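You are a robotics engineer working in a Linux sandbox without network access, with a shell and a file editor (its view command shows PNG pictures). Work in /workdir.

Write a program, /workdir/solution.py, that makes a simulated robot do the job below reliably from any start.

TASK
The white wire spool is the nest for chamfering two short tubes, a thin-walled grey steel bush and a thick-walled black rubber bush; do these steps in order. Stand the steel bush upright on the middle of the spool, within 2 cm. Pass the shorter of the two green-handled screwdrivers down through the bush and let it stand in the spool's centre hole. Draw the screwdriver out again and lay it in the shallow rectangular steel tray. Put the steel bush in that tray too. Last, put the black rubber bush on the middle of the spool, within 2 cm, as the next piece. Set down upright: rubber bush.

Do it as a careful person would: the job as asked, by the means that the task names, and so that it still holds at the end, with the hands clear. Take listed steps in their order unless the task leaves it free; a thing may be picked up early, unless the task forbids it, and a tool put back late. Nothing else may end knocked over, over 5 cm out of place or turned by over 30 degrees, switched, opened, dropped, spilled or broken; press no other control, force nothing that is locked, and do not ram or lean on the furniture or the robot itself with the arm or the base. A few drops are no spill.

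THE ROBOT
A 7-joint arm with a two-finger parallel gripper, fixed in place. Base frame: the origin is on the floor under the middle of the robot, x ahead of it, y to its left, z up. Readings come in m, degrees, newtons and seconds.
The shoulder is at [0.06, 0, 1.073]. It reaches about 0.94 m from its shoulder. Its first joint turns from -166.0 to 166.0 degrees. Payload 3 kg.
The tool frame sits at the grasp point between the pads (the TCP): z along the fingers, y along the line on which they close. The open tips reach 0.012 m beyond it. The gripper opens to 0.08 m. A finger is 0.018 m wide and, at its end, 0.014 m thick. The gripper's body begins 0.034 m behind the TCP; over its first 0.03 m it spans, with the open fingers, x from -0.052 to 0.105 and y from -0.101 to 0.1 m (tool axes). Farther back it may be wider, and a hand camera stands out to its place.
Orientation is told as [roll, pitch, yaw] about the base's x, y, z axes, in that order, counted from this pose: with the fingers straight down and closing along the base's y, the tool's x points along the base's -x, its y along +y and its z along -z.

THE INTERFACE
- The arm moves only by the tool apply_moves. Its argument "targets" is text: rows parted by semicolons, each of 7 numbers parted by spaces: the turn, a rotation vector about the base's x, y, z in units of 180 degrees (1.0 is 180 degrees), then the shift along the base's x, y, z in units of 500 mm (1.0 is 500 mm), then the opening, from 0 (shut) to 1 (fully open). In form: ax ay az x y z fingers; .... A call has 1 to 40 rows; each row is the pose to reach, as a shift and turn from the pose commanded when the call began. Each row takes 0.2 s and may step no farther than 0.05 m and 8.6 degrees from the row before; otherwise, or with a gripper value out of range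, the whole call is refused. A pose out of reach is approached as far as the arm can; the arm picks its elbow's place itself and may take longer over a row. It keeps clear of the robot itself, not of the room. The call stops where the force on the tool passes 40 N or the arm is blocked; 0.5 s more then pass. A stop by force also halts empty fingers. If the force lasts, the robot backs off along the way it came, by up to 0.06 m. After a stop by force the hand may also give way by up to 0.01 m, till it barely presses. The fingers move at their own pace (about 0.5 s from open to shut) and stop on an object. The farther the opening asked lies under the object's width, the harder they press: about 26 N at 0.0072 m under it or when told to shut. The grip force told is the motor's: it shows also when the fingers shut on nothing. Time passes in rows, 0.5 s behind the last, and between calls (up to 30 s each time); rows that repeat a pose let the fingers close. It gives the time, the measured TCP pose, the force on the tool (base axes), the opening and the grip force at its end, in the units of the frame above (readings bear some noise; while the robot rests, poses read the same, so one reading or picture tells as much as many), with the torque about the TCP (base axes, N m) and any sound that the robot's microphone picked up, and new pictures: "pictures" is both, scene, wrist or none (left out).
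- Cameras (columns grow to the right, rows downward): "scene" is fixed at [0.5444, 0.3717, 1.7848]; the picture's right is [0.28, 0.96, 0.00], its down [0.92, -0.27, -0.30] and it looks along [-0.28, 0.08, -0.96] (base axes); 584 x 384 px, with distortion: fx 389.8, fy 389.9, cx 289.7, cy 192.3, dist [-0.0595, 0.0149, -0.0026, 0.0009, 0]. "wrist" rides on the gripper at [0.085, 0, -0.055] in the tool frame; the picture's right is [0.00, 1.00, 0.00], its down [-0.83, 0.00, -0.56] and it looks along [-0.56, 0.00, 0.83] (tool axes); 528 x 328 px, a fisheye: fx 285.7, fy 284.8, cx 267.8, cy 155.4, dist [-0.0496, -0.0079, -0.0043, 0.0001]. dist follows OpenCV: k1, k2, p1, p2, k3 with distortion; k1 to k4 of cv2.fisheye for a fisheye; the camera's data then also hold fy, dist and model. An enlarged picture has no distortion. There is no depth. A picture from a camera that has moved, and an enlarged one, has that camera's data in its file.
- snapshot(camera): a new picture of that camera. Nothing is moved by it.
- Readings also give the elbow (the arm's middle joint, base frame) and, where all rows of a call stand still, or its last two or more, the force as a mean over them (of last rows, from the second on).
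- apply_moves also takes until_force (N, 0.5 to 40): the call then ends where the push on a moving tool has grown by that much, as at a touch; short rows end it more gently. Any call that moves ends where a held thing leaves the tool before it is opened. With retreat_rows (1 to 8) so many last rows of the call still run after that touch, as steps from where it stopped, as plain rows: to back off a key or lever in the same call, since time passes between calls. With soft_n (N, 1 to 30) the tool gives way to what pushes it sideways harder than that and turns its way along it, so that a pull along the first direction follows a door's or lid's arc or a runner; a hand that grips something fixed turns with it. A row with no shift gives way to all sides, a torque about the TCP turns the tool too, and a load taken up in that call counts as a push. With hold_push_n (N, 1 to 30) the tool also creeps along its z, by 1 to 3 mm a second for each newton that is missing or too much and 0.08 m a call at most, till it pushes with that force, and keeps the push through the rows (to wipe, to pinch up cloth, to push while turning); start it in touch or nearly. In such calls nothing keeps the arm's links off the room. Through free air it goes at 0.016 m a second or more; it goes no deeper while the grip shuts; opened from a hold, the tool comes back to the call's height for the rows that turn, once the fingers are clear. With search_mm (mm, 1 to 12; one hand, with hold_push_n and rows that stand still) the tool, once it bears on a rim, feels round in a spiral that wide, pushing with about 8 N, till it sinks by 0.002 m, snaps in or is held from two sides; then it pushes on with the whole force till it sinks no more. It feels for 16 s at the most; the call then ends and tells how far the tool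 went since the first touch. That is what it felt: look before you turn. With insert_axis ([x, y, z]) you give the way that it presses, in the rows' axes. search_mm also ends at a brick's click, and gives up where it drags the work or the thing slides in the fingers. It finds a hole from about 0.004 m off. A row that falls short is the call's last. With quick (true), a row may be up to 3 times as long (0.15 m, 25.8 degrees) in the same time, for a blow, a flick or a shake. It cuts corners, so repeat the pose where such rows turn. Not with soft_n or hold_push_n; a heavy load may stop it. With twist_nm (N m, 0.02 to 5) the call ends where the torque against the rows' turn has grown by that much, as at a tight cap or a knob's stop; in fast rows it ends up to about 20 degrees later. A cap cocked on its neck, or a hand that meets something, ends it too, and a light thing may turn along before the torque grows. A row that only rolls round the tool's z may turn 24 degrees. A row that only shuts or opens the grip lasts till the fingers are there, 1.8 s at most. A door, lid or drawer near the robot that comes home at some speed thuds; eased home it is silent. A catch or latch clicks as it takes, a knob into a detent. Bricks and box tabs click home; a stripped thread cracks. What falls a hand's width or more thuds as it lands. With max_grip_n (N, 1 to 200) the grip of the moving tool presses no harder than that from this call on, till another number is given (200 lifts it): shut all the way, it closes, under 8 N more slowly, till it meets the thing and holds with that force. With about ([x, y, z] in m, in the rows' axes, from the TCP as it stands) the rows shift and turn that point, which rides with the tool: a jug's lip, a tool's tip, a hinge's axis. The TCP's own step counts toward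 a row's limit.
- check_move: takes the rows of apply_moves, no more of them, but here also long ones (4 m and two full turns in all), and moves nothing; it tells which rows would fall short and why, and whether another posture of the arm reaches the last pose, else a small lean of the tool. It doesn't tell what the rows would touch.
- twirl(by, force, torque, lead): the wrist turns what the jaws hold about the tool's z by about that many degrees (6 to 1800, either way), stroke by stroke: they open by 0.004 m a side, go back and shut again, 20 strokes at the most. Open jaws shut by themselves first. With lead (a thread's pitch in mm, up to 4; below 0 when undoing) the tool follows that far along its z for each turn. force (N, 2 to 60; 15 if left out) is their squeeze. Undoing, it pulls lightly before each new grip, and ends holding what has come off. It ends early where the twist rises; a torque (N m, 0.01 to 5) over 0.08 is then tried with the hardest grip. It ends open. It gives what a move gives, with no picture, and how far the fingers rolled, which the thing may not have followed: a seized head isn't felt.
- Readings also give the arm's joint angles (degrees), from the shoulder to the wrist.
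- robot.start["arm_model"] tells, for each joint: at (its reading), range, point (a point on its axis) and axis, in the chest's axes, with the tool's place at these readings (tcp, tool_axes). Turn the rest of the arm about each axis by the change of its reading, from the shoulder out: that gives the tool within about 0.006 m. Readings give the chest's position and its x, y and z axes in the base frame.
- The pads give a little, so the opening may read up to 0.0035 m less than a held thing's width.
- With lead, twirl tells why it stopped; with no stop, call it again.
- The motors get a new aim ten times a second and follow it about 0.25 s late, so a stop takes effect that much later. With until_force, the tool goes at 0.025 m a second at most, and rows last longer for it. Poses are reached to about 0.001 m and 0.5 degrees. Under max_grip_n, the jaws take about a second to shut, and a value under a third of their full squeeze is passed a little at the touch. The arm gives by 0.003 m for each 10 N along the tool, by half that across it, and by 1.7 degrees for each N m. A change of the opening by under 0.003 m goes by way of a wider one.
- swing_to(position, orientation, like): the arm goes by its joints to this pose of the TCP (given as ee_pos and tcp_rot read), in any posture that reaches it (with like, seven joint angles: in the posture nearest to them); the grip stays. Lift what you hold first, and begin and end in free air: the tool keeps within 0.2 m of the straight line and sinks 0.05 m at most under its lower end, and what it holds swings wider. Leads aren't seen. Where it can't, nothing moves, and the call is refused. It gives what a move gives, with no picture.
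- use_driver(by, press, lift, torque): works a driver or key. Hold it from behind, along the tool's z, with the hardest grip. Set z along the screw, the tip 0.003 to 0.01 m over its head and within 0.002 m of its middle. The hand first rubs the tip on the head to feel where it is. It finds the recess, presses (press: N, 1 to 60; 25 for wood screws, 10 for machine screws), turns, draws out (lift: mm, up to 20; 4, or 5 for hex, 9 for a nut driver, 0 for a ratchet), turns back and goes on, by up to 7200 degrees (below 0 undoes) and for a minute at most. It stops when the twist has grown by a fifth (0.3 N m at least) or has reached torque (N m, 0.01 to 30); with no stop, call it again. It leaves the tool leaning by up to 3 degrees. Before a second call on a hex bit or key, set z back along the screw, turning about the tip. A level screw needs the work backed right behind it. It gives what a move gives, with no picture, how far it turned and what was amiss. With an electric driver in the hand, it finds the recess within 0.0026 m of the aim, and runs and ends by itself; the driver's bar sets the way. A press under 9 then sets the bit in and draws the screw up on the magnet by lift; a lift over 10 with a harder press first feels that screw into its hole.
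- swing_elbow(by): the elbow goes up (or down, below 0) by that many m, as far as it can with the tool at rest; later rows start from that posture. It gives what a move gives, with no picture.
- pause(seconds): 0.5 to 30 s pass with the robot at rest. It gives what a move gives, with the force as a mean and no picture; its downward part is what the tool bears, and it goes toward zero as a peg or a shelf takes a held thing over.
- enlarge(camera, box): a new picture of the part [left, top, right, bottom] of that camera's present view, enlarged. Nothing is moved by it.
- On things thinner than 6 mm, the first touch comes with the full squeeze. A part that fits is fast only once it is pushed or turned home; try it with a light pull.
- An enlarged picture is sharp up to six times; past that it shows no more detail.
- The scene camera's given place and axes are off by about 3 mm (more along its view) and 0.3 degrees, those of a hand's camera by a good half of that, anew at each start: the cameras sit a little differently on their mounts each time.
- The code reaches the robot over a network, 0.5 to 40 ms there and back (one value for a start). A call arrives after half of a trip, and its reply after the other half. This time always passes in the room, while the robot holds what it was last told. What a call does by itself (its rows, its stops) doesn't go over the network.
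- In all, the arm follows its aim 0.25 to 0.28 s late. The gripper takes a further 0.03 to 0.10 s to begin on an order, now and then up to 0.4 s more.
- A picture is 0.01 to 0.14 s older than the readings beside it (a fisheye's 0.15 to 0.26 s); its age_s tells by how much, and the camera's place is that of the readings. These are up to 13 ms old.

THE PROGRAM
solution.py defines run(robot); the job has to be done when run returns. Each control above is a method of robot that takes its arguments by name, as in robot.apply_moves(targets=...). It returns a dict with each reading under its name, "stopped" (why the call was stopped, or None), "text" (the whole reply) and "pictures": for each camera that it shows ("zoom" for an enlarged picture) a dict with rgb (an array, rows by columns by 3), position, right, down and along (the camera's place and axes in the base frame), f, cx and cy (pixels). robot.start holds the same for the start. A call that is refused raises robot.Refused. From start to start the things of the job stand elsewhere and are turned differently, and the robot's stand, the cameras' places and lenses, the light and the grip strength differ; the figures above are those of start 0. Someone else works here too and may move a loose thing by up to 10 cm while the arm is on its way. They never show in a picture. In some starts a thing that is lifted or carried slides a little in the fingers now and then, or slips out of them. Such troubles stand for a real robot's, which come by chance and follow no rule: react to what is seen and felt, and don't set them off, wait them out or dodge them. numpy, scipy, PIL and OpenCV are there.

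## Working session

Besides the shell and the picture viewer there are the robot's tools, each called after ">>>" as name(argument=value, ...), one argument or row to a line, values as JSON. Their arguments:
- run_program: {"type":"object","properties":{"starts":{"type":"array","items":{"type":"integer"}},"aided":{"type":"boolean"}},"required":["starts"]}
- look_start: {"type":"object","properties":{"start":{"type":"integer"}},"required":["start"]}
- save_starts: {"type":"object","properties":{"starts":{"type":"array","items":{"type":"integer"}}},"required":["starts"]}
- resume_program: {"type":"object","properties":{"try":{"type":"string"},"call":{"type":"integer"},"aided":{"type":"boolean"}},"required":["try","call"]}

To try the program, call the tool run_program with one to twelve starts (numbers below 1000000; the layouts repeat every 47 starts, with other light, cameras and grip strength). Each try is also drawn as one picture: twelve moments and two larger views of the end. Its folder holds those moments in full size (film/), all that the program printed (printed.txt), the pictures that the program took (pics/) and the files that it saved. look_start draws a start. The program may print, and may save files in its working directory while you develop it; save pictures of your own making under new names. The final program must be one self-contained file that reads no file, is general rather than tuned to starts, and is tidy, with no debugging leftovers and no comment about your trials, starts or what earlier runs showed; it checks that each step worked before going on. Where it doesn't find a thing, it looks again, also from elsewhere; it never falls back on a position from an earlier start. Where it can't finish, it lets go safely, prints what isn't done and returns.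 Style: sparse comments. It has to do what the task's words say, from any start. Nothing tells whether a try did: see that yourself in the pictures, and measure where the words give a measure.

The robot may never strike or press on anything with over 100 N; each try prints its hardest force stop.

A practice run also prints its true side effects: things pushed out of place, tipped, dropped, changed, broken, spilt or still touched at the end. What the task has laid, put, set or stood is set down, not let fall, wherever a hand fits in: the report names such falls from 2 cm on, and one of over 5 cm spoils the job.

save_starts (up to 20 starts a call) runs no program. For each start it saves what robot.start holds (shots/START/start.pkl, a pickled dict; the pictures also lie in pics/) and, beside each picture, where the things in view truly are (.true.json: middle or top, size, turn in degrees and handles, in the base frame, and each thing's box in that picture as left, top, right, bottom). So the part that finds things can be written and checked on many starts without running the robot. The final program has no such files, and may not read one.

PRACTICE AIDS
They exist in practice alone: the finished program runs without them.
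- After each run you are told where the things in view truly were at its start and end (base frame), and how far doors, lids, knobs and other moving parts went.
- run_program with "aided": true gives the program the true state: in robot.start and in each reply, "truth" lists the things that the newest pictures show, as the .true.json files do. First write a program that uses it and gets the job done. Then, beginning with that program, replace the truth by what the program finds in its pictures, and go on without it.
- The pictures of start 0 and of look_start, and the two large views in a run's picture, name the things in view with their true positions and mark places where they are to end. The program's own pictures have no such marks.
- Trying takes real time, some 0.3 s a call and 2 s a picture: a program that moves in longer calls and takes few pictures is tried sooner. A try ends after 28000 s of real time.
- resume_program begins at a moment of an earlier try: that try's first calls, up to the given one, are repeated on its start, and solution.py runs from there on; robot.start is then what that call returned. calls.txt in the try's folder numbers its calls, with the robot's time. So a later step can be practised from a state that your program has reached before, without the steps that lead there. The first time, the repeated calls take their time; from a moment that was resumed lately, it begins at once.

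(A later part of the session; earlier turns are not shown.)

View /workdir/pics/m0.png

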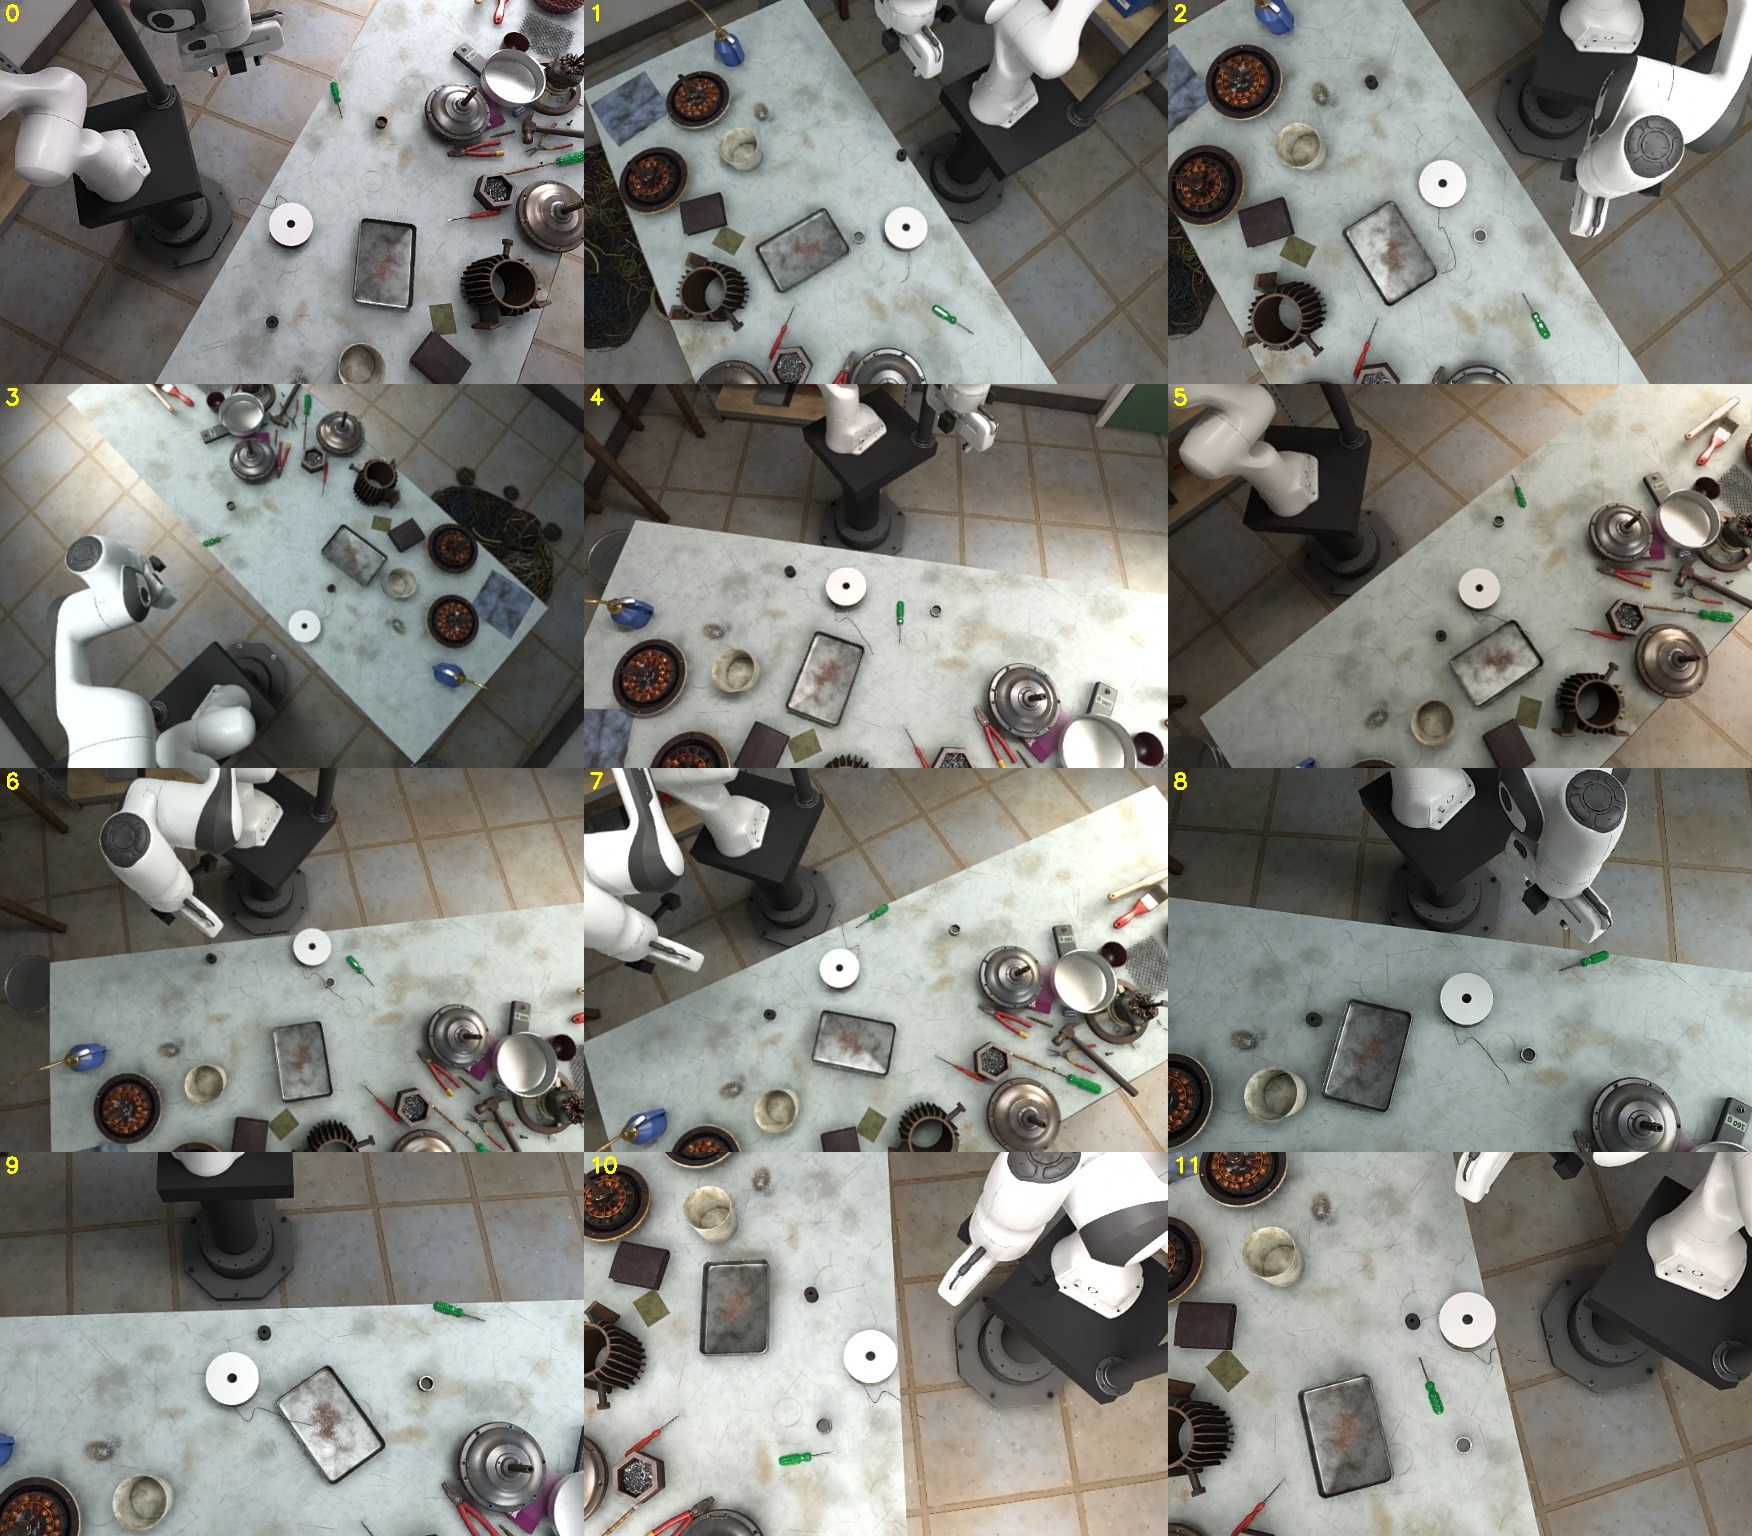

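View /workdir/pics/m12.png

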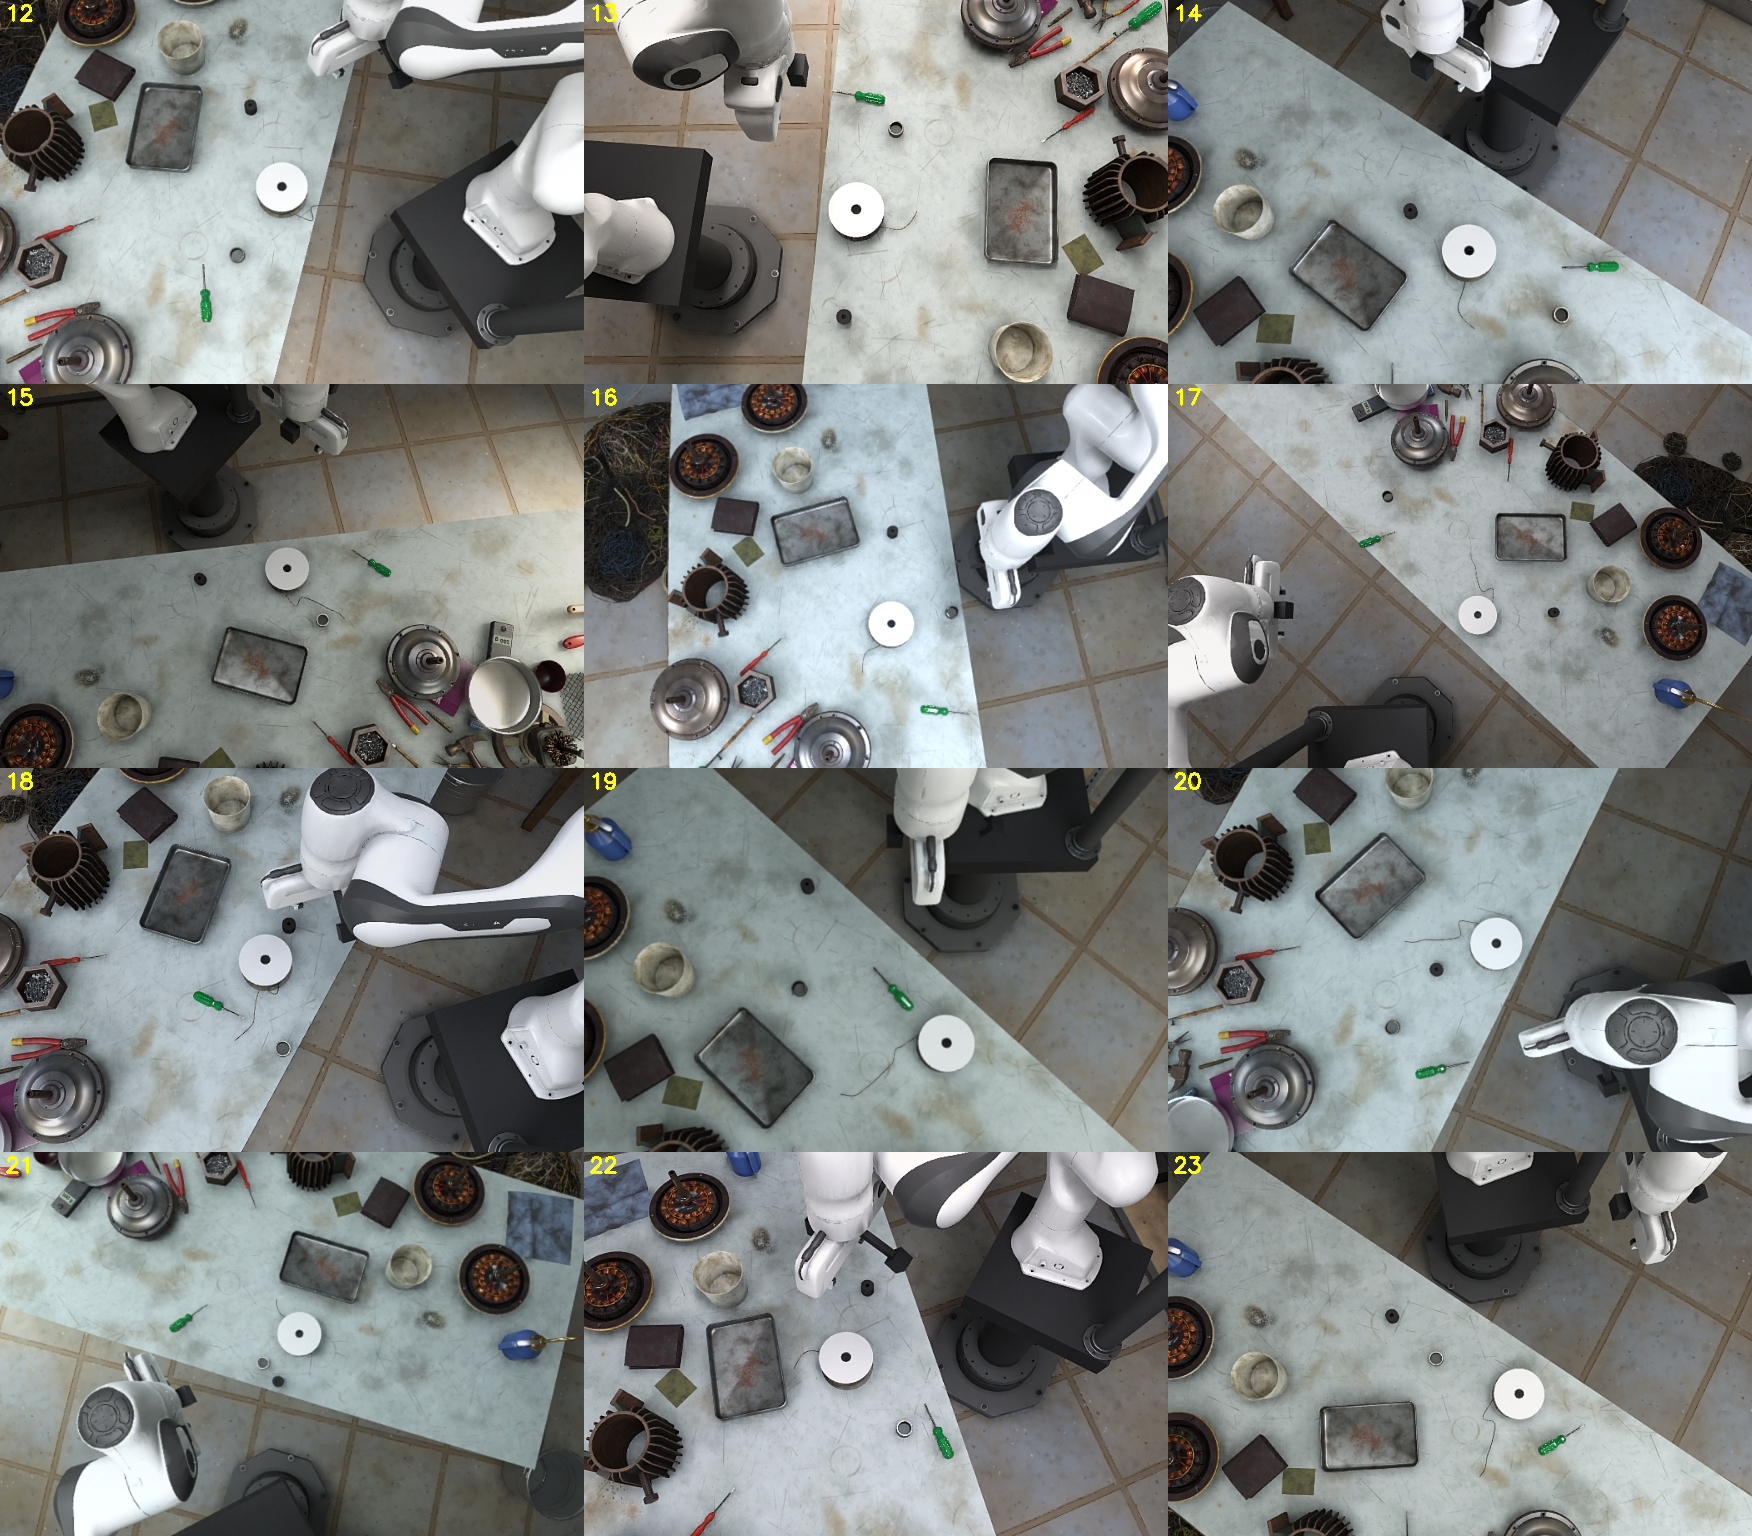

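```bash
cd /workdir; cat > tr.py <<'E'
import json,pickle,numpy as np
def truth(s):
    T={}
    for c in ('wrist','scene'):
        for t in json.load(open(f'shots/{s}/pics/000_{c}.true.json'))['things']:
            if t['name']=='parts tray' and 'centre' in t: T['traybody']=t; continue
            T[t['name']]=t
    return T
def start(s): return pickle.load(open(f'shots/{s}/start.pkl','rb'))
E
python3 - <<'E'
import sys; sys.path.insert(0,'/workdir')
from tr import *
for s in range(47):
    T=truth(s); d=start(s)
    P={k:np.array(v.get('centre',v.get('top')))[:2] for k,v in T.items()}
    sh=np.array([.06,0])
    n=['winding wire spool','steel bush','hard rubber bush','short screwdriver','parts tray']
    sd=T['short screwdriver']; a=np.radians(sd['yaw']); u=np.array([np.cos(a),np.sin(a)])
    def seg(p):
        q=p-P['short screwdriver']; t=np.clip(q@u,-.0615,.0615); return np.linalg.norm(q-t*u)
    tr=T['parts tray']; b=np.radians(tr['yaw']); R=np.array([[np.cos(b),np.sin(b)],[-np.sin(b),np.cos(b)]])
    def trd(p):
        q=np.abs(R@(p-P['parts tray']))-[.11,.075]; return np.linalg.norm(np.maximum(q,0))
    print(s,'r',[round(float(np.linalg.norm(P[k]-sh)),2) for k in n],'az',[int(np.degrees(np.arctan2(*(P[k]-sh)[::-1]))) for k in n],
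      'sp-st %.3f sp-rb %.3f sd-sp %.3f sd-st %.3f sd-rb %.3f tr-st %.3f tr-rb %.3f tr-sd %.3f tr-sp %.3f'%(np.linalg.norm(P[n[0]]-P[n[1]]),np.linalg.norm(P[n[0]]-P[n[2]]),seg(P[n[0]]),seg(P[n[1]]),seg(P[n[2]]),trd(P[n[1]]),trd(P[n[2]]),trd(P[n[3]]),trd(P[n[0]])), [T[k].get('tilt') for k in n[:4]])
E
```

```text
0 r [0.52, 0.77, 0.59, 0.67, 0.78] az [56, 85, 32, 93, 55] sp-st 0.405 sp-rb 0.246 sd-sp 0.355 sd-st 0.113 sd-rb 0.596 tr-st 0.292 tr-rb 0.207 tr-sd 0.360 tr-sp 0.179 [0, 0, 0, 0]
1 r [0.5, 0.6, 0.35, 0.67, 0.73] az [24, 15, 2, 45, 9] sp-st 0.126 sp-rb 0.225 sd-sp 0.212 sd-st 0.267 sd-rb 0.431 tr-st 0.035 tr-rb 0.268 tr-sd 0.316 tr-sp 0.153 [1, 0, 0, 0]
2 r [0.59, 0.65, 0.6, 0.79, 0.8] az [63, 76, 31, 91, 63] sp-st 0.153 sp-rb 0.323 sd-sp 0.325 sd-st 0.172 sd-rb 0.648 tr-st 0.131 tr-rb 0.304 tr-sd 0.247 tr-sp 0.122 [0, 0, 0, 0]
3 r [0.39, 0.76, 0.56, 0.62, 0.72] az [2, 47, 4, 51, 6] sp-st 0.549 sp-rb 0.173 sd-sp 0.449 sd-st 0.114 sd-rb 0.435 tr-st 0.395 tr-rb 0.080 tr-sd 0.396 tr-sp 0.254 [1, 0, 0, 0]
4 r [0.59, 0.71, 0.55, 0.71, 0.84] az [56, 76, 38, 68, 52] sp-st 0.260 sp-rb 0.181 sd-sp 0.156 sd-st 0.101 sd-rb 0.336 tr-st 0.221 tr-rb 0.195 tr-sd 0.118 tr-sp 0.136 [0, 0, 0, 0]
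5 r [0.67, 0.66, 0.66, 0.72, 0.82] az [66, 85, 52, 95, 55] sp-st 0.224 sp-rb 0.163 sd-sp 0.299 sd-st 0.092 sd-rb 0.460 tr-st 0.291 tr-rb 0.066 tr-sd 0.398 tr-sp 0.115 [0, 0, 0, 0]
6 r [0.49, 0.6, 0.47, 0.63, 0.79] az [66, 66, 28, 75, 52] sp-st 0.116 sp-rb 0.311 sd-sp 0.116 sd-st 0.098 sd-rb 0.424 tr-st 0.116 tr-rb 0.281 tr-sd 0.194 tr-sp 0.217 [0, 0, 0, 0]
7 r [0.6, 0.79, 0.62, 0.55, 0.79] az [58, 84, 35, 76, 51] sp-st 0.367 sp-rb 0.241 sd-sp 0.140 sd-st 0.218 sd-rb 0.360 tr-st 0.334 tr-rb 0.145 tr-sd 0.305 tr-sp 0.121 [0, 0, 0, 0]
8 r [0.54, 0.69, 0.61, 0.58, 0.65] az [65, 74, 32, 94, 44] sp-st 0.177 sp-rb 0.339 sd-sp 0.223 sd-st 0.203 sd-rb 0.560 tr-st 0.263 tr-rb 0.062 tr-sd 0.402 tr-sp 0.118 [0, 0, 0, 0]
9 r [0.6, 0.79, 0.51, 0.74, 0.75] az [6, 38, 15, 52, 21] sp-st 0.421 sp-rb 0.126 sd-sp 0.485 sd-st 0.183 sd-rb 0.394 tr-st 0.150 tr-rb 0.137 tr-sd 0.316 tr-sp 0.095 [0, 0, 0, 0]
10 r [0.56, 0.71, 0.64, 0.78, 0.81] az [68, 75, 51, 78, 51] sp-st 0.173 sp-rb 0.201 sd-sp 0.209 sd-st 0.059 sd-rb 0.352 tr-st 0.200 tr-rb 0.096 tr-sd 0.239 tr-sp 0.225 [0, 0, 0, 0]
11 r [0.51, 0.65, 0.61, 0.63, 0.83] az [55, 75, 50, 63, 63] sp-st 0.246 sp-rb 0.112 sd-sp 0.120 sd-st 0.078 sd-rb 0.074 tr-st 0.147 tr-rb 0.136 tr-sd 0.112 tr-sp 0.223 [0, 0, 0, 0]
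12 r [0.5, 0.61, 0.62, 0.69, 0.79] az [58, 72, 38, 77, 46] sp-st 0.171 sp-rb 0.228 sd-sp 0.234 sd-st 0.076 sd-rb 0.387 tr-st 0.222 tr-rb 0.121 tr-sd 0.275 tr-sp 0.217 [0, 0, 0, 0]
13 r [0.47, 0.6, 0.47, 0.57, 0.81] az [10, 28, -15, 39, 8] sp-st 0.207 sp-rb 0.211 sd-sp 0.264 sd-st 0.073 sd-rb 0.475 tr-st 0.207 tr-rb 0.308 tr-sd 0.316 tr-sp 0.269 [1, 0, 0, 0]
14 r [0.58, 0.7, 0.53, 0.61, 0.71] az [23, 41, 7, 48, 3] sp-st 0.230 sp-rb 0.161 sd-sp 0.202 sd-st 0.101 sd-rb 0.351 tr-st 0.324 tr-rb 0.114 tr-sd 0.384 tr-sp 0.131 [1, 0, 0, 0]
15 r [0.61, 0.77, 0.5, 0.76, 0.77] az [81, 79, 59, 95, 64] sp-st 0.158 sp-rb 0.232 sd-sp 0.185 sd-st 0.205 sd-rb 0.414 tr-st 0.079 tr-rb 0.144 tr-sd 0.283 tr-sp 0.177 [0, 0, 0, 0]
16 r [0.62, 0.48, 0.5, 0.7, 0.7] az [32, 41, 9, 53, 4] sp-st 0.165 sp-rb 0.257 sd-sp 0.220 sd-st 0.252 sd-rb 0.469 tr-st 0.300 tr-rb 0.092 tr-sd 0.481 tr-sp 0.232 [1, 0, 0, 0]
17 r [0.55, 0.88, 0.7, 0.74, 0.85] az [61, 90, 44, 92, 58] sp-st 0.473 sp-rb 0.233 sd-sp 0.364 sd-st 0.120 sd-rb 0.547 tr-st 0.349 tr-rb 0.159 tr-sd 0.369 tr-sp 0.180 [0, 0, 0, 0]
18 r [0.62, 0.57, 0.6, 0.7, 0.85] az [61, 78, 51, 70, 52] sp-st 0.187 sp-rb 0.104 sd-sp 0.126 sd-st 0.105 sd-rb 0.230 tr-st 0.290 tr-rb 0.172 tr-sd 0.141 tr-sp 0.151 [0, 0, 0, 0]
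19 r [0.66, 0.69, 0.52, 0.58, 0.87] az [77, 49, 33, 64, 51] sp-st 0.328 sp-rb 0.463 sd-sp 0.100 sd-st 0.165 sd-rb 0.241 tr-st 0.106 tr-rb 0.301 tr-sd 0.239 tr-sp 0.266 [0, 0, 0, 0]
20 r [0.53, 0.73, 0.64, 0.63, 0.84] az [52, 72, 61, 81, 50] sp-st 0.293 sp-rb 0.142 sd-sp 0.263 sd-st 0.117 sd-rb 0.214 tr-st 0.205 tr-rb 0.167 tr-sd 0.338 tr-sp 0.218 [0, 0, 0, 0]
21 r [0.63, 0.56, 0.51, 0.73, 0.82] az [59, 68, 64, 83, 55] sp-st 0.121 sp-rb 0.133 sd-sp 0.261 sd-st 0.219 sd-rb 0.283 tr-st 0.222 tr-rb 0.257 tr-sd 0.257 tr-sp 0.124 [1, 0, 0, 0]
22 r [0.57, 0.58, 0.45, 0.54, 0.76] az [63, 82, 47, 88, 54] sp-st 0.186 sp-rb 0.188 sd-sp 0.187 sd-st 0.061 sd-rb 0.297 tr-st 0.246 tr-rb 0.222 tr-sd 0.313 tr-sp 0.138 [1, 0, 0, 0]
23 r [0.63, 0.55, 0.48, 0.75, 0.76] az [88, 69, 55, 94, 60] sp-st 0.204 sp-rb 0.345 sd-sp 0.139 sd-st 0.319 sd-rb 0.465 tr-st 0.108 tr-rb 0.201 tr-sd 0.329 tr-sp 0.233 [0, 0, 0, 0]
24 r [0.62, 0.81, 0.64, 0.65, 0.86] az [49, 81, 27, 73, 55] sp-st 0.441 sp-rb 0.243 sd-sp 0.209 sd-st 0.138 sd-rb 0.447 tr-st 0.266 tr-rb 0.311 tr-sd 0.187 tr-sp 0.123 [0, 0, 0, 0]
25 r [0.59, 0.59, 0.52, 0.48, 0.75] az [57, 74, 43, 58, 54] sp-st 0.174 sp-rb 0.150 sd-sp 0.099 sd-st 0.127 sd-rb 0.098 tr-st 0.159 tr-rb 0.134 tr-sd 0.190 tr-sp 0.081 [1, 0, 0, 0]
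26 r [0.51, 0.6, 0.67, 0.72, 0.77] az [62, 76, 29, 87, 56] sp-st 0.157 sp-rb 0.364 sd-sp 0.276 sd-st 0.119 sd-rb 0.607 tr-st 0.162 tr-rb 0.237 tr-sd 0.286 tr-sp 0.147 [0, 0, 0, 0]
27 r [0.44, 0.51, 0.51, 0.79, 0.64] az [16, 46, -8, 60, 10] sp-st 0.252 sp-rb 0.214 sd-sp 0.505 sd-st 0.260 sd-rb 0.713 tr-st 0.239 tr-rb 0.107 tr-sd 0.509 tr-sp 0.109 [0, 0, 0, 0]
28 r [0.48, 0.66, 0.51, 0.56, 0.77] az [62, 62, 40, 78, 53] sp-st 0.181 sp-rb 0.187 sd-sp 0.109 sd-st 0.151 sd-rb 0.286 tr-st 0.062 tr-rb 0.180 tr-sd 0.239 tr-sp 0.230 [0, 0, 0, 0]
29 r [0.58, 0.54, 0.53, 0.79, 0.78] az [56, 76, 36, 95, 52] sp-st 0.203 sp-rb 0.199 sd-sp 0.472 sd-st 0.286 sd-rb 0.656 tr-st 0.234 tr-rb 0.224 tr-sd 0.458 tr-sp 0.115 [0, 0, 0, 0]
30 r [0.51, 0.54, 0.51, 0.7, 0.79] az [67, 82, 29, 75, 51] sp-st 0.144 sp-rb 0.334 sd-sp 0.172 sd-st 0.118 sd-rb 0.493 tr-st 0.342 tr-rb 0.236 tr-sd 0.196 tr-sp 0.249 [0, 0, 0, 0]
31 r [0.57, 0.78, 0.66, 0.61, 0.78] az [49, 85, 36, 89, 63] sp-st 0.462 sp-rb 0.168 sd-sp 0.345 sd-st 0.176 sd-rb 0.511 tr-st 0.160 tr-rb 0.245 tr-sd 0.234 tr-sp 0.132 [1, 0, 0, 0]
32 r [0.52, 0.74, 0.46, 0.65, 0.82] az [69, 73, 52, 89, 58] sp-st 0.226 sp-rb 0.155 sd-sp 0.180 sd-st 0.176 sd-rb 0.335 tr-st 0.091 tr-rb 0.288 tr-sd 0.292 tr-sp 0.222 [0, 0, 0, 0]
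33 r [0.56, 0.65, 0.44, 0.7, 0.77] az [82, 76, 29, 93, 62] sp-st 0.110 sp-rb 0.463 sd-sp 0.185 sd-st 0.173 sd-rb 0.638 tr-st 0.073 tr-rb 0.358 tr-sd 0.270 tr-sp 0.180 [0, 0, 0, 0]
34 r [0.59, 0.66, 0.7, 0.82, 0.79] az [74, 63, 28, 75, 49] sp-st 0.138 sp-rb 0.524 sd-sp 0.194 sd-st 0.224 sd-rb 0.617 tr-st 0.106 tr-rb 0.171 tr-sd 0.296 tr-sp 0.237 [0, 0, 0, 0]
35 r [0.53, 0.67, 0.35, 0.67, 0.68] az [24, 36, 0, 59, 9] sp-st 0.193 sp-rb 0.259 sd-sp 0.325 sd-st 0.227 sd-rb 0.519 tr-st 0.191 tr-rb 0.244 tr-sd 0.430 tr-sp 0.102 [0, 0, 0, 0]
36 r [0.56, 0.64, 0.55, 0.7, 0.73] az [65, 93, 28, 91, 56] sp-st 0.305 sp-rb 0.344 sd-sp 0.261 sd-st 0.058 sd-rb 0.604 tr-st 0.318 tr-rb 0.217 tr-sd 0.306 tr-sp 0.120 [1, 0, 0, 0]
37 r [0.51, 0.64, 0.52, 0.7, 0.71] az [58, 84, 26, 72, 50] sp-st 0.290 sp-rb 0.287 sd-sp 0.224 sd-st 0.098 sd-rb 0.469 tr-st 0.286 tr-rb 0.233 tr-sd 0.137 tr-sp 0.079 [0, 0, 0, 0]
38 r [0.47, 0.48, 0.58, 0.58, 0.66] az [41, 64, 27, 68, 48] sp-st 0.186 sp-rb 0.170 sd-sp 0.263 sd-st 0.083 sd-rb 0.400 tr-st 0.111 tr-rb 0.156 tr-sd 0.103 tr-sp 0.077 [0, 0, 0, 0]
39 r [0.52, 0.53, 0.5, 0.82, 0.82] az [59, 72, 37, 95, 50] sp-st 0.115 sp-rb 0.197 sd-sp 0.502 sd-st 0.389 sd-rb 0.698 tr-st 0.262 tr-rb 0.266 tr-sd 0.499 tr-sp 0.229 [0, 0, 0, 0]
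40 r [0.53, 0.74, 0.53, 0.61, 0.8] az [59, 80, 38, 84, 58] sp-st 0.313 sp-rb 0.195 sd-sp 0.198 sd-st 0.134 sd-rb 0.392 tr-st 0.177 tr-rb 0.220 tr-sd 0.257 tr-sp 0.186 [0, 0, 0, 0]
41 r [0.5, 0.58, 0.53, 0.69, 0.76] az [12, 20, -6, 26, 5] sp-st 0.115 sp-rb 0.168 sd-sp 0.187 sd-st 0.074 sd-rb 0.334 tr-st 0.118 tr-rb 0.184 tr-sd 0.143 tr-sp 0.185 [1, 0, 0, 0]
42 r [0.53, 0.61, 0.57, 0.71, 0.77] az [30, 11, -4, 45, 9] sp-st 0.202 sp-rb 0.327 sd-sp 0.200 sd-st 0.346 sd-rb 0.501 tr-st 0.049 tr-rb 0.118 tr-sd 0.354 tr-sp 0.199 [1, 0, 0, 0]
43 r [0.6, 0.71, 0.48, 0.61, 0.81] az [60, 74, 51, 80, 61] sp-st 0.194 sp-rb 0.151 sd-sp 0.172 sd-st 0.070 sd-rb 0.284 tr-st 0.071 tr-rb 0.262 tr-sd 0.186 tr-sp 0.131 [1, 0, 0, 0]
44 r [0.49, 0.66, 0.57, 0.77, 0.78] az [23, 26, -9, 53, 7] sp-st 0.171 sp-rb 0.309 sd-sp 0.388 sd-st 0.297 sd-rb 0.671 tr-st 0.146 tr-rb 0.152 tr-sd 0.493 tr-sp 0.210 [0, 0, 0, 0]
45 r [0.58, 0.66, 0.44, 0.75, 0.73] az [87, 76, 56, 97, 62] sp-st 0.145 sp-rb 0.297 sd-sp 0.182 sd-st 0.224 sd-rb 0.468 tr-st 0.048 tr-rb 0.163 tr-sd 0.325 tr-sp 0.185 [0, 0, 0, 0]
46 r [0.41, 0.45, 0.56, 0.57, 0.7] az [43, 64, 21, 86, 43] sp-st 0.156 sp-rb 0.237 sd-sp 0.325 sd-st 0.170 sd-rb 0.550 tr-st 0.192 tr-rb 0.146 tr-sd 0.360 tr-sp 0.177 [0, 0, 0, 0]
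```

```bash
cd /workdir; python3 - <<'E'
from tr import *
np.set_printoptions(precision=3,suppress=True,linewidth=200)
for s in range(60):
    d=start(s); w=d['pictures']['wrist']; sc=d['pictures']['scene']
    R=np.array(d['arm_model']['tool_axes']).T
    print(s,R.T@(w['position']-d['ee_pos']),R.T@w['along'],R.T@w['right'],w['f'],w['model'],w['rgb'].shape[:2],'|',sc['f'],sc['model'],round(sc['position'][2],2),'|',[int(a) for a in d['joint angles']])
E
```

```text
0 [ 0.086 -0.    -0.054] [-0.562  0.001  0.827] [ 0.001  1.    -0.   ] 285.7 fisheye (328, 528) | 389.8 radial 1.78 | [72, -29, 16, 141, 8, 67, 83]
1 [ 0.085  0.    -0.055] [-0.562 -0.     0.827] [-0.  1.  0.] 285.7 fisheye (328, 528) | 382.9 radial 1.79 | [-1, -44, -8, 151, -6, 72, -6]
2 [ 0.085  0.    -0.055] [-0.562  0.001  0.827] [ 0.001  1.    -0.001] 285.7 fisheye (328, 528) | 432.6 radial 1.83 | [68, -7, 20, 127, 3, 60, 86]
3 [ 0.086 -0.001 -0.055] [-0.563  0.001  0.827] [ 0.     1.    -0.001] 285.7 fisheye (328, 528) | 292.5 radial 1.85 | [64, -21, 0, 137, 0, 63, 65]
4 [ 0.084 -0.    -0.054] [-0.562 -0.     0.827] [0. 1. 0.] 285.7 fisheye (328, 528) | 364.3 radial 1.77 | [58, -29, 39, 142, 20, 62, 83]
5 [ 0.085  0.    -0.055] [-0.562  0.     0.827] [0.002 1.    0.001] 285.7 fisheye (328, 528) | 375.8 radial 1.81 | [63, -19, 39, 125, 12, 69, 96]
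6 [ 0.086  0.    -0.054] [-0.561 -0.     0.828] [-0.  1. -0.] 285.7 fisheye (328, 528) | 337.6 radial 1.8 | [28, -23, 1, 136, 0, 67, 29]
7 [ 0.085  0.001 -0.054] [-0.562 -0.     0.827] [-0.002  1.    -0.   ] 285.7 fisheye (328, 528) | 352.5 radial 1.79 | [24, -9, 0, 124, 0, 64, 24]
8 [ 0.084  0.    -0.054] [-0.562  0.002  0.827] [ 0.001  1.    -0.002] 285.7 fisheye (328, 528) | 465.5 radial 1.79 | [73, -11, 10, 130, 2, 60, 82]
9 [ 0.084 -0.    -0.055] [-0.561  0.001  0.828] [ 0.001  1.    -0.001] 285.7 fisheye (328, 528) | 457.8 radial 1.77 | [82, -19, -19, 131, -7, 67, 66]
10 [ 0.086  0.    -0.055] [-0.562  0.001  0.827] [ 0.001  1.    -0.   ] 285.7 fisheye (328, 528) | 483.6 radial 1.8 | [67, -35, 1, 146, 0, 68, 68]
11 [ 0.085 -0.001 -0.054] [-0.562  0.001  0.827] [ 0.001  1.    -0.001] 285.7 fisheye (328, 528) | 483.6 radial 1.75 | [35, -23, 0, 136, 0, 67, 36]
12 [ 0.085  0.001 -0.054] [-0.562 -0.001  0.827] [-0.002  1.     0.   ] 285.7 fisheye (328, 528) | 483.6 radial 1.8 | [39, -30, -1, 144, 0, 65, 38]
13 [ 0.084  0.    -0.054] [-0.563 -0.001  0.827] [-0.     1.     0.001] 285.7 fisheye (328, 528) | 483.6 radial 1.77 | [31, -27, 0, 142, 0, 64, 31]
14 [ 0.086 -0.    -0.054] [-0.561  0.001  0.827] [ 0.001  1.    -0.001] 285.7 fisheye (328, 528) | 483.6 radial 1.8 | [7, -37, -2, 155, -2, 61, 5]
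15 [ 0.084 -0.    -0.054] [-0.563  0.001  0.827] [ 0.     1.    -0.001] 285.7 fisheye (328, 528) | 396.5 radial 1.8 | [51, -11, 50, 130, 10, 57, 94]
16 [ 0.085  0.001 -0.055] [-0.564  0.001  0.826] [ 0.001  1.    -0.   ] 285.7 fisheye (328, 528) | 429.0 radial 1.88 | [39, -20, 0, 146, 0, 53, 39]
17 [ 0.085  0.001 -0.054] [-0.561 -0.001  0.828] [0.    1.    0.001] 285.7 fisheye (328, 528) | 360.1 radial 1.86 | [65, -8, 42, 121, 6, 65, 105]
18 [ 0.085  0.001 -0.054] [-0.561  0.     0.828] [-0.001  1.    -0.001] 285.7 fisheye (328, 528) | 483.6 radial 1.79 | [53, -3, 0, 124, 0, 58, 54]
19 [ 0.086 -0.    -0.054] [-0.563  0.001  0.827] [-0.001  1.    -0.001] 285.7 fisheye (328, 528) | 483.6 radial 1.78 | [73, -19, -10, 130, -3, 69, 64]
20 [ 0.085  0.001 -0.054] [-0.563  0.001  0.826] [0.002 1.    0.   ] 285.7 fisheye (328, 528) | 483.5 radial 1.85 | [69, -27, 1, 146, 0, 61, 70]
21 [ 0.086 -0.    -0.054] [-0.563  0.001  0.826] [ 0.001  1.    -0.   ] 285.7 fisheye (328, 528) | 396.2 radial 1.82 | [71, -8, 14, 126, 2, 62, 84]
22 [ 0.085  0.    -0.055] [-0.562 -0.     0.827] [-0.  1.  0.] 285.7 fisheye (328, 528) | 483.6 radial 1.76 | [58, -5, 0, 119, 0, 65, 58]
23 [ 0.085  0.001 -0.055] [-0.562  0.002  0.827] [ 0.001  1.    -0.002] 285.7 fisheye (328, 528) | 483.6 radial 1.89 | [57, -40, 55, 139, 35, 70, 91]
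24 [ 0.086  0.    -0.054] [-0.562  0.001  0.827] [0.002 1.    0.   ] 285.7 fisheye (328, 528) | 372.4 radial 1.75 | [60, -21, 32, 137, 13, 62, 84]
25 [ 0.085  0.001 -0.054] [-0.561 -0.     0.828] [0. 1. 0.] 285.7 fisheye (328, 528) | 483.6 radial 1.75 | [44, -19, 54, 123, 16, 68, 91]
26 [ 0.085 -0.    -0.054] [-0.562  0.001  0.827] [ 0.     1.    -0.002] 285.7 fisheye (328, 528) | 321.5 radial 1.82 | [39, -8, 0, 128, 0, 59, 39]
27 [ 0.085 -0.    -0.054] [-0.562  0.     0.827] [0.002 1.    0.001] 285.7 fisheye (328, 528) | 483.6 radial 1.82 | [61, -28, 0, 148, 0, 60, 62]
28 [ 0.086  0.    -0.055] [-0.562  0.002  0.827] [ 0.001  1.    -0.002] 285.7 fisheye (328, 528) | 483.6 radial 1.79 | [41, -30, -9, 142, -5, 67, 35]
29 [ 0.084 -0.    -0.054] [-0.563  0.     0.827] [0.001 1.    0.   ] 285.7 fisheye (328, 528) | 311.6 radial 1.86 | [64, -16, 0, 139, 0, 56, 64]
30 [ 0.085  0.001 -0.054] [-0.562 -0.002  0.827] [-0.     1.     0.002] 285.7 fisheye (328, 528) | 483.6 radial 1.78 | [15, -37, 1, 146, 1, 70, 16]
31 [ 0.085 -0.001 -0.054] [-0.562  0.     0.827] [-0.001  1.    -0.001] 285.7 fisheye (328, 528) | 396.5 radial 1.78 | [66, -3, 0, 125, 0, 58, 67]
32 [ 0.085 -0.001 -0.054] [-0.562 -0.     0.827] [-0.001  1.    -0.   ] 285.7 fisheye (328, 528) | 483.6 radial 1.8 | [97, 2, 0, 122, 0, 55, 96]
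33 [ 0.085 -0.001 -0.055] [-0.563  0.001  0.826] [-0.     1.    -0.001] 285.7 fisheye (328, 528) | 370.0 radial 1.78 | [52, -19, 0, 133, 0, 66, 52]
34 [ 0.086 -0.    -0.054] [-0.562 -0.002  0.827] [-0.002  1.     0.001] 285.7 fisheye (328, 528) | 457.8 radial 1.74 | [48, -23, -4, 142, -2, 60, 45]
35 [ 0.085 -0.001 -0.054] [-0.562  0.     0.827] [ 0.  1. -0.] 285.7 fisheye (328, 528) | 483.6 radial 1.84 | [52, -17, 0, 131, 0, 66, 53]
36 [ 0.085  0.001 -0.054] [-0.563 -0.001  0.827] [-0.001  1.     0.   ] 285.7 fisheye (328, 528) | 388.8 radial 1.79 | [75, -10, 0, 137, 0, 53, 75]
37 [ 0.085 -0.001 -0.054] [-0.563  0.001  0.826] [ 0.001  1.    -0.001] 285.7 fisheye (328, 528) | 463.3 radial 2.09 | [58, -2, 0, 123, 0, 59, 58]
38 [ 0.084  0.    -0.054] [-0.563  0.001  0.827] [0.003 1.    0.001] 285.7 fisheye (328, 528) | 374.7 radial 1.7 | [58, -4, 1, 120, 0, 63, 59]
39 [ 0.085 -0.001 -0.054] [-0.563  0.     0.827] [ 0.  1. -0.] 285.7 fisheye (328, 528) | 347.3 radial 1.84 | [11, -30, 1, 141, 0, 69, 12]
40 [ 0.086  0.    -0.054] [-0.562  0.     0.827] [-0.001  1.    -0.001] 285.7 fisheye (328, 528) | 373.2 radial 1.73 | [78, -25, 1, 142, 0, 63, 78]
41 [ 0.084  0.    -0.055] [-0.562 -0.002  0.827] [-0.001  1.     0.002] 285.7 fisheye (328, 528) | 378.4 radial 1.81 | [54, -1, 0, 126, 0, 55, 54]
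42 [ 0.085 -0.001 -0.054] [-0.563 -0.     0.827] [-0.001  1.    -0.   ] 285.7 fisheye (328, 528) | 459.3 radial 1.82 | [52, -14, 0, 130, 0, 64, 52]
43 [ 0.084 -0.001 -0.054] [-0.562 -0.001  0.827] [0.    1.    0.001] 285.7 fisheye (328, 528) | 475.7 radial 1.75 | [75, -9, 6, 136, 1, 53, 81]
44 [ 0.086  0.    -0.054] [-0.561  0.001  0.828] [ 0.001  1.    -0.001] 285.7 fisheye (328, 528) | 483.6 radial 1.87 | [-10, -45, -14, 148, -10, 76, -17]
45 [ 0.084  0.    -0.054] [-0.562  0.001  0.827] [ 0.001  1.    -0.001] 285.7 fisheye (328, 528) | 399.3 radial 1.79 | [68, -18, -11, 134, -4, 64, 59]
46 [ 0.086 -0.    -0.054] [-0.563 -0.001  0.827] [0.    1.    0.001] 285.7 fisheye (328, 528) | 357.9 radial 1.78 | [73, -14, 9, 138, 2, 55, 81]
47 [ 0.085 -0.    -0.054] [-0.562 -0.     0.827] [-0.001  1.     0.   ] 285.7 fisheye (328, 528) | 390.2 radial 1.81 | [40, -22, 0, 140, 0, 62, 41]
48 [ 0.086 -0.    -0.054] [-0.564  0.     0.826] [0.002 1.    0.001] 285.7 fisheye (328, 528) | 403.7 radial 1.81 | [-12, -43, -14, 156, -10, 66, -18]
49 [ 0.085  0.001 -0.054] [-0.563  0.001  0.827] [ 0.001  1.    -0.001] 285.7 fisheye (328, 528) | 483.6 radial 1.83 | [74, -25, 0, 141, 0, 63, 75]
50 [ 0.085 -0.001 -0.054] [-0.562 -0.     0.827] [0.    1.    0.001] 285.7 fisheye (328, 528) | 446.0 radial 1.83 | [-9, -20, -1, 146, 0, 54, -10]
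51 [ 0.084  0.001 -0.054] [-0.562 -0.     0.827] [0.001 1.    0.001] 285.7 fisheye (328, 528) | 361.8 radial 1.79 | [72, -26, 0, 136, 0, 69, 73]
52 [ 0.084 -0.001 -0.054] [-0.562 -0.001  0.827] [-0.001  1.     0.   ] 285.7 fisheye (328, 528) | 336.5 radial 1.8 | [62, -29, 30, 140, 15, 66, 83]
53 [ 0.086  0.001 -0.054] [-0.562  0.     0.827] [0.001 1.    0.   ] 285.7 fisheye (328, 528) | 483.6 radial 1.79 | [62, -29, 1, 151, 0, 57, 62]
54 [ 0.085 -0.001 -0.055] [-0.562 -0.001  0.827] [-0.     1.     0.001] 285.7 fisheye (328, 528) | 455.9 radial 1.85 | [15, -20, 0, 145, 0, 54, 15]
55 [ 0.085 -0.001 -0.055] [-0.563  0.001  0.827] [ 0.     1.    -0.001] 285.7 fisheye (328, 528) | 390.2 radial 1.8 | [78, -24, 1, 146, 0, 58, 79]
56 [ 0.084  0.001 -0.054] [-0.562 -0.001  0.827] [-0.     1.     0.001] 285.7 fisheye (328, 528) | 483.6 radial 1.8 | [35, -20, 0, 144, 0, 55, 35]
57 [ 0.085 -0.    -0.055] [-0.561 -0.     0.828] [0.    1.    0.001] 285.7 fisheye (328, 528) | 360.7 radial 1.77 | [77, -23, 1, 136, 0, 67, 78]
58 [ 0.084 -0.001 -0.054] [-0.563 -0.002  0.826] [-0.     1.     0.002] 285.7 fisheye (328, 528) | 401.4 radial 1.74 | [78, -15, 1, 135, 0, 59, 79]
59 [ 0.084 -0.    -0.054] [-0.563 -0.     0.827] [-0.001  1.    -0.   ] 285.7 fisheye (328, 528) | 483.6 radial 1.81 | [49, -13, 41, 125, 9, 65, 85]
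```

```bash
cd /workdir; cat > base.py <<'E'
import numpy as np, cv2, pickle
from scipy.spatial.transform import Rotation as Rot
R0=np.diag([-1.,1,-1])
def pose(r): return np.array(r['ee_pos'],float), Rot.from_euler('xyz',r['tcp_rot'],degrees=True).as_matrix()@R0
def project(cam,P):
    P=np.atleast_2d(P)-cam['position']
    x,y,z=P@cam['right'],P@cam['down'],P@cam['along']
    d=cam.get('dist'); m=cam.get('model')
    if m=='fisheye':
        r=np.hypot(x,y)+1e-12; t=np.arctan2(r,z); td=t*(1+d[0]*t**2+d[1]*t**4+d[2]*t**6+d[3]*t**8); a,b=x/r*td,y/r*td
    else:
        a,b=x/z,y/z
        if d is not None:
            r2=a*a+b*b; k=1+d[0]*r2+d[1]*r2**2+d[4]*r2**3
            a,b=a*k+2*d[2]*a*b+d[3]*(r2+2*a*a),b*k+d[2]*(r2+2*b*b)+2*d[3]*a*b
    return np.c_[cam['f']*a+cam['cx'],cam.get('fy',cam['f'])*b+cam['cy']]
def toolR(az,tilt):
    # tool x points along azimuth az (camera side); the fingers lean by tilt toward it
    a,t=np.radians(az),np.radians(tilt)
    h=np.array([np.cos(a),np.sin(a),0]); up=np.array([0,0,1.])
    z=-up*np.cos(t)+h*np.sin(t); x=h*np.cos(t)+up*np.sin(t)
    return np.c_[x,np.cross(z,x),z]
class Arm:
    def __init__(s,robot): s.robot=robot; s.r=robot.start; s.g=1.0
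    def rows(s,p,R,g,step=.04,ang=7):
        p0,Ra=pose(s.r); rv=Rot.from_matrix(R@Ra.T).as_rotvec(); d=np.array(p)-p0
        n=max(1,int(np.ceil(max(np.linalg.norm(d)/step,np.degrees(np.linalg.norm(rv))/ang))))
        return ';'.join(' '.join('%.5f'%v for v in [*(rv*k/n/np.pi),*(d*k/n/.5),g]) for k in range(1,n+1))
    def go(s,p,R=None,g=None,step=.04,ang=7,**kw):
        if g is not None: s.g=g
        if R is None: R=pose(s.r)[1]
        s.r=s.robot.apply_moves(targets=s.rows(p,R,s.g,step,ang),**kw)
        print('go',np.round(p,4),'->',s.r['ee_pos'],s.r['tcp_rot'],s.r['stopped'],s.r['force'],s.r['gripper_width'],s.r['joint angles'])
        return s.r
    def zoom(s,name,cam,P,half):
        u,v=project(cam,P)[0]
        h,w=cam['rgb'].shape[:2]
        b=[int(max(0,u-half*w/h)),int(max(0,v-half)),int(min(w,u+half*w/h)),int(min(h,v+half))]
        r=s.robot.enlarge(camera=name,box=b)
        z=r['pictures']['zoom']; print('zoom',b,{k:(v.shape if k=='rgb' else v) for k,v in z.items()})
        return z
E
cat base.py > solution.py; cat >> solution.py <<'E'
def run(robot):
    A=Arm(robot)
    T={}
    for t in robot.start['truth']: T[t['name']]=np.array(t.get('centre',t.get('top')))
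    print(robot.start['truth'])
    sc=robot.start['pictures']['scene']
    for n in ['steel bush','hard rubber bush','short screwdriver','winding wire spool']:
        A.zoom('scene',sc,T[n],32)
    A.zoom('scene',sc,pose(A.r)[0]+[0,0,.05],70)
    for n in ['short screwdriver','steel bush','winding wire spool','hard rubber bush']:
        az=np.degrees(np.arctan2(T[n][1],T[n][0]-.06))+180
        R=toolR(az,0)
        p=T[n]+[0,0,.10]+R[:,0]*(-.0)
        print(robot.check_move(targets=A.rows(p+[0,0,.1],R,1))['text'])
        A.go(p+[0,0,.1],R)
        r=A.go(p,R,pictures='both')
        print(r['text'])
        A.zoom('wrist',r['pictures']['wrist'],T[n],110 if n[0] in 'w' or n[1]=='h' else 45)
        A.go(p+[0,0,.1],R)
E
```

```text
(no output)
```

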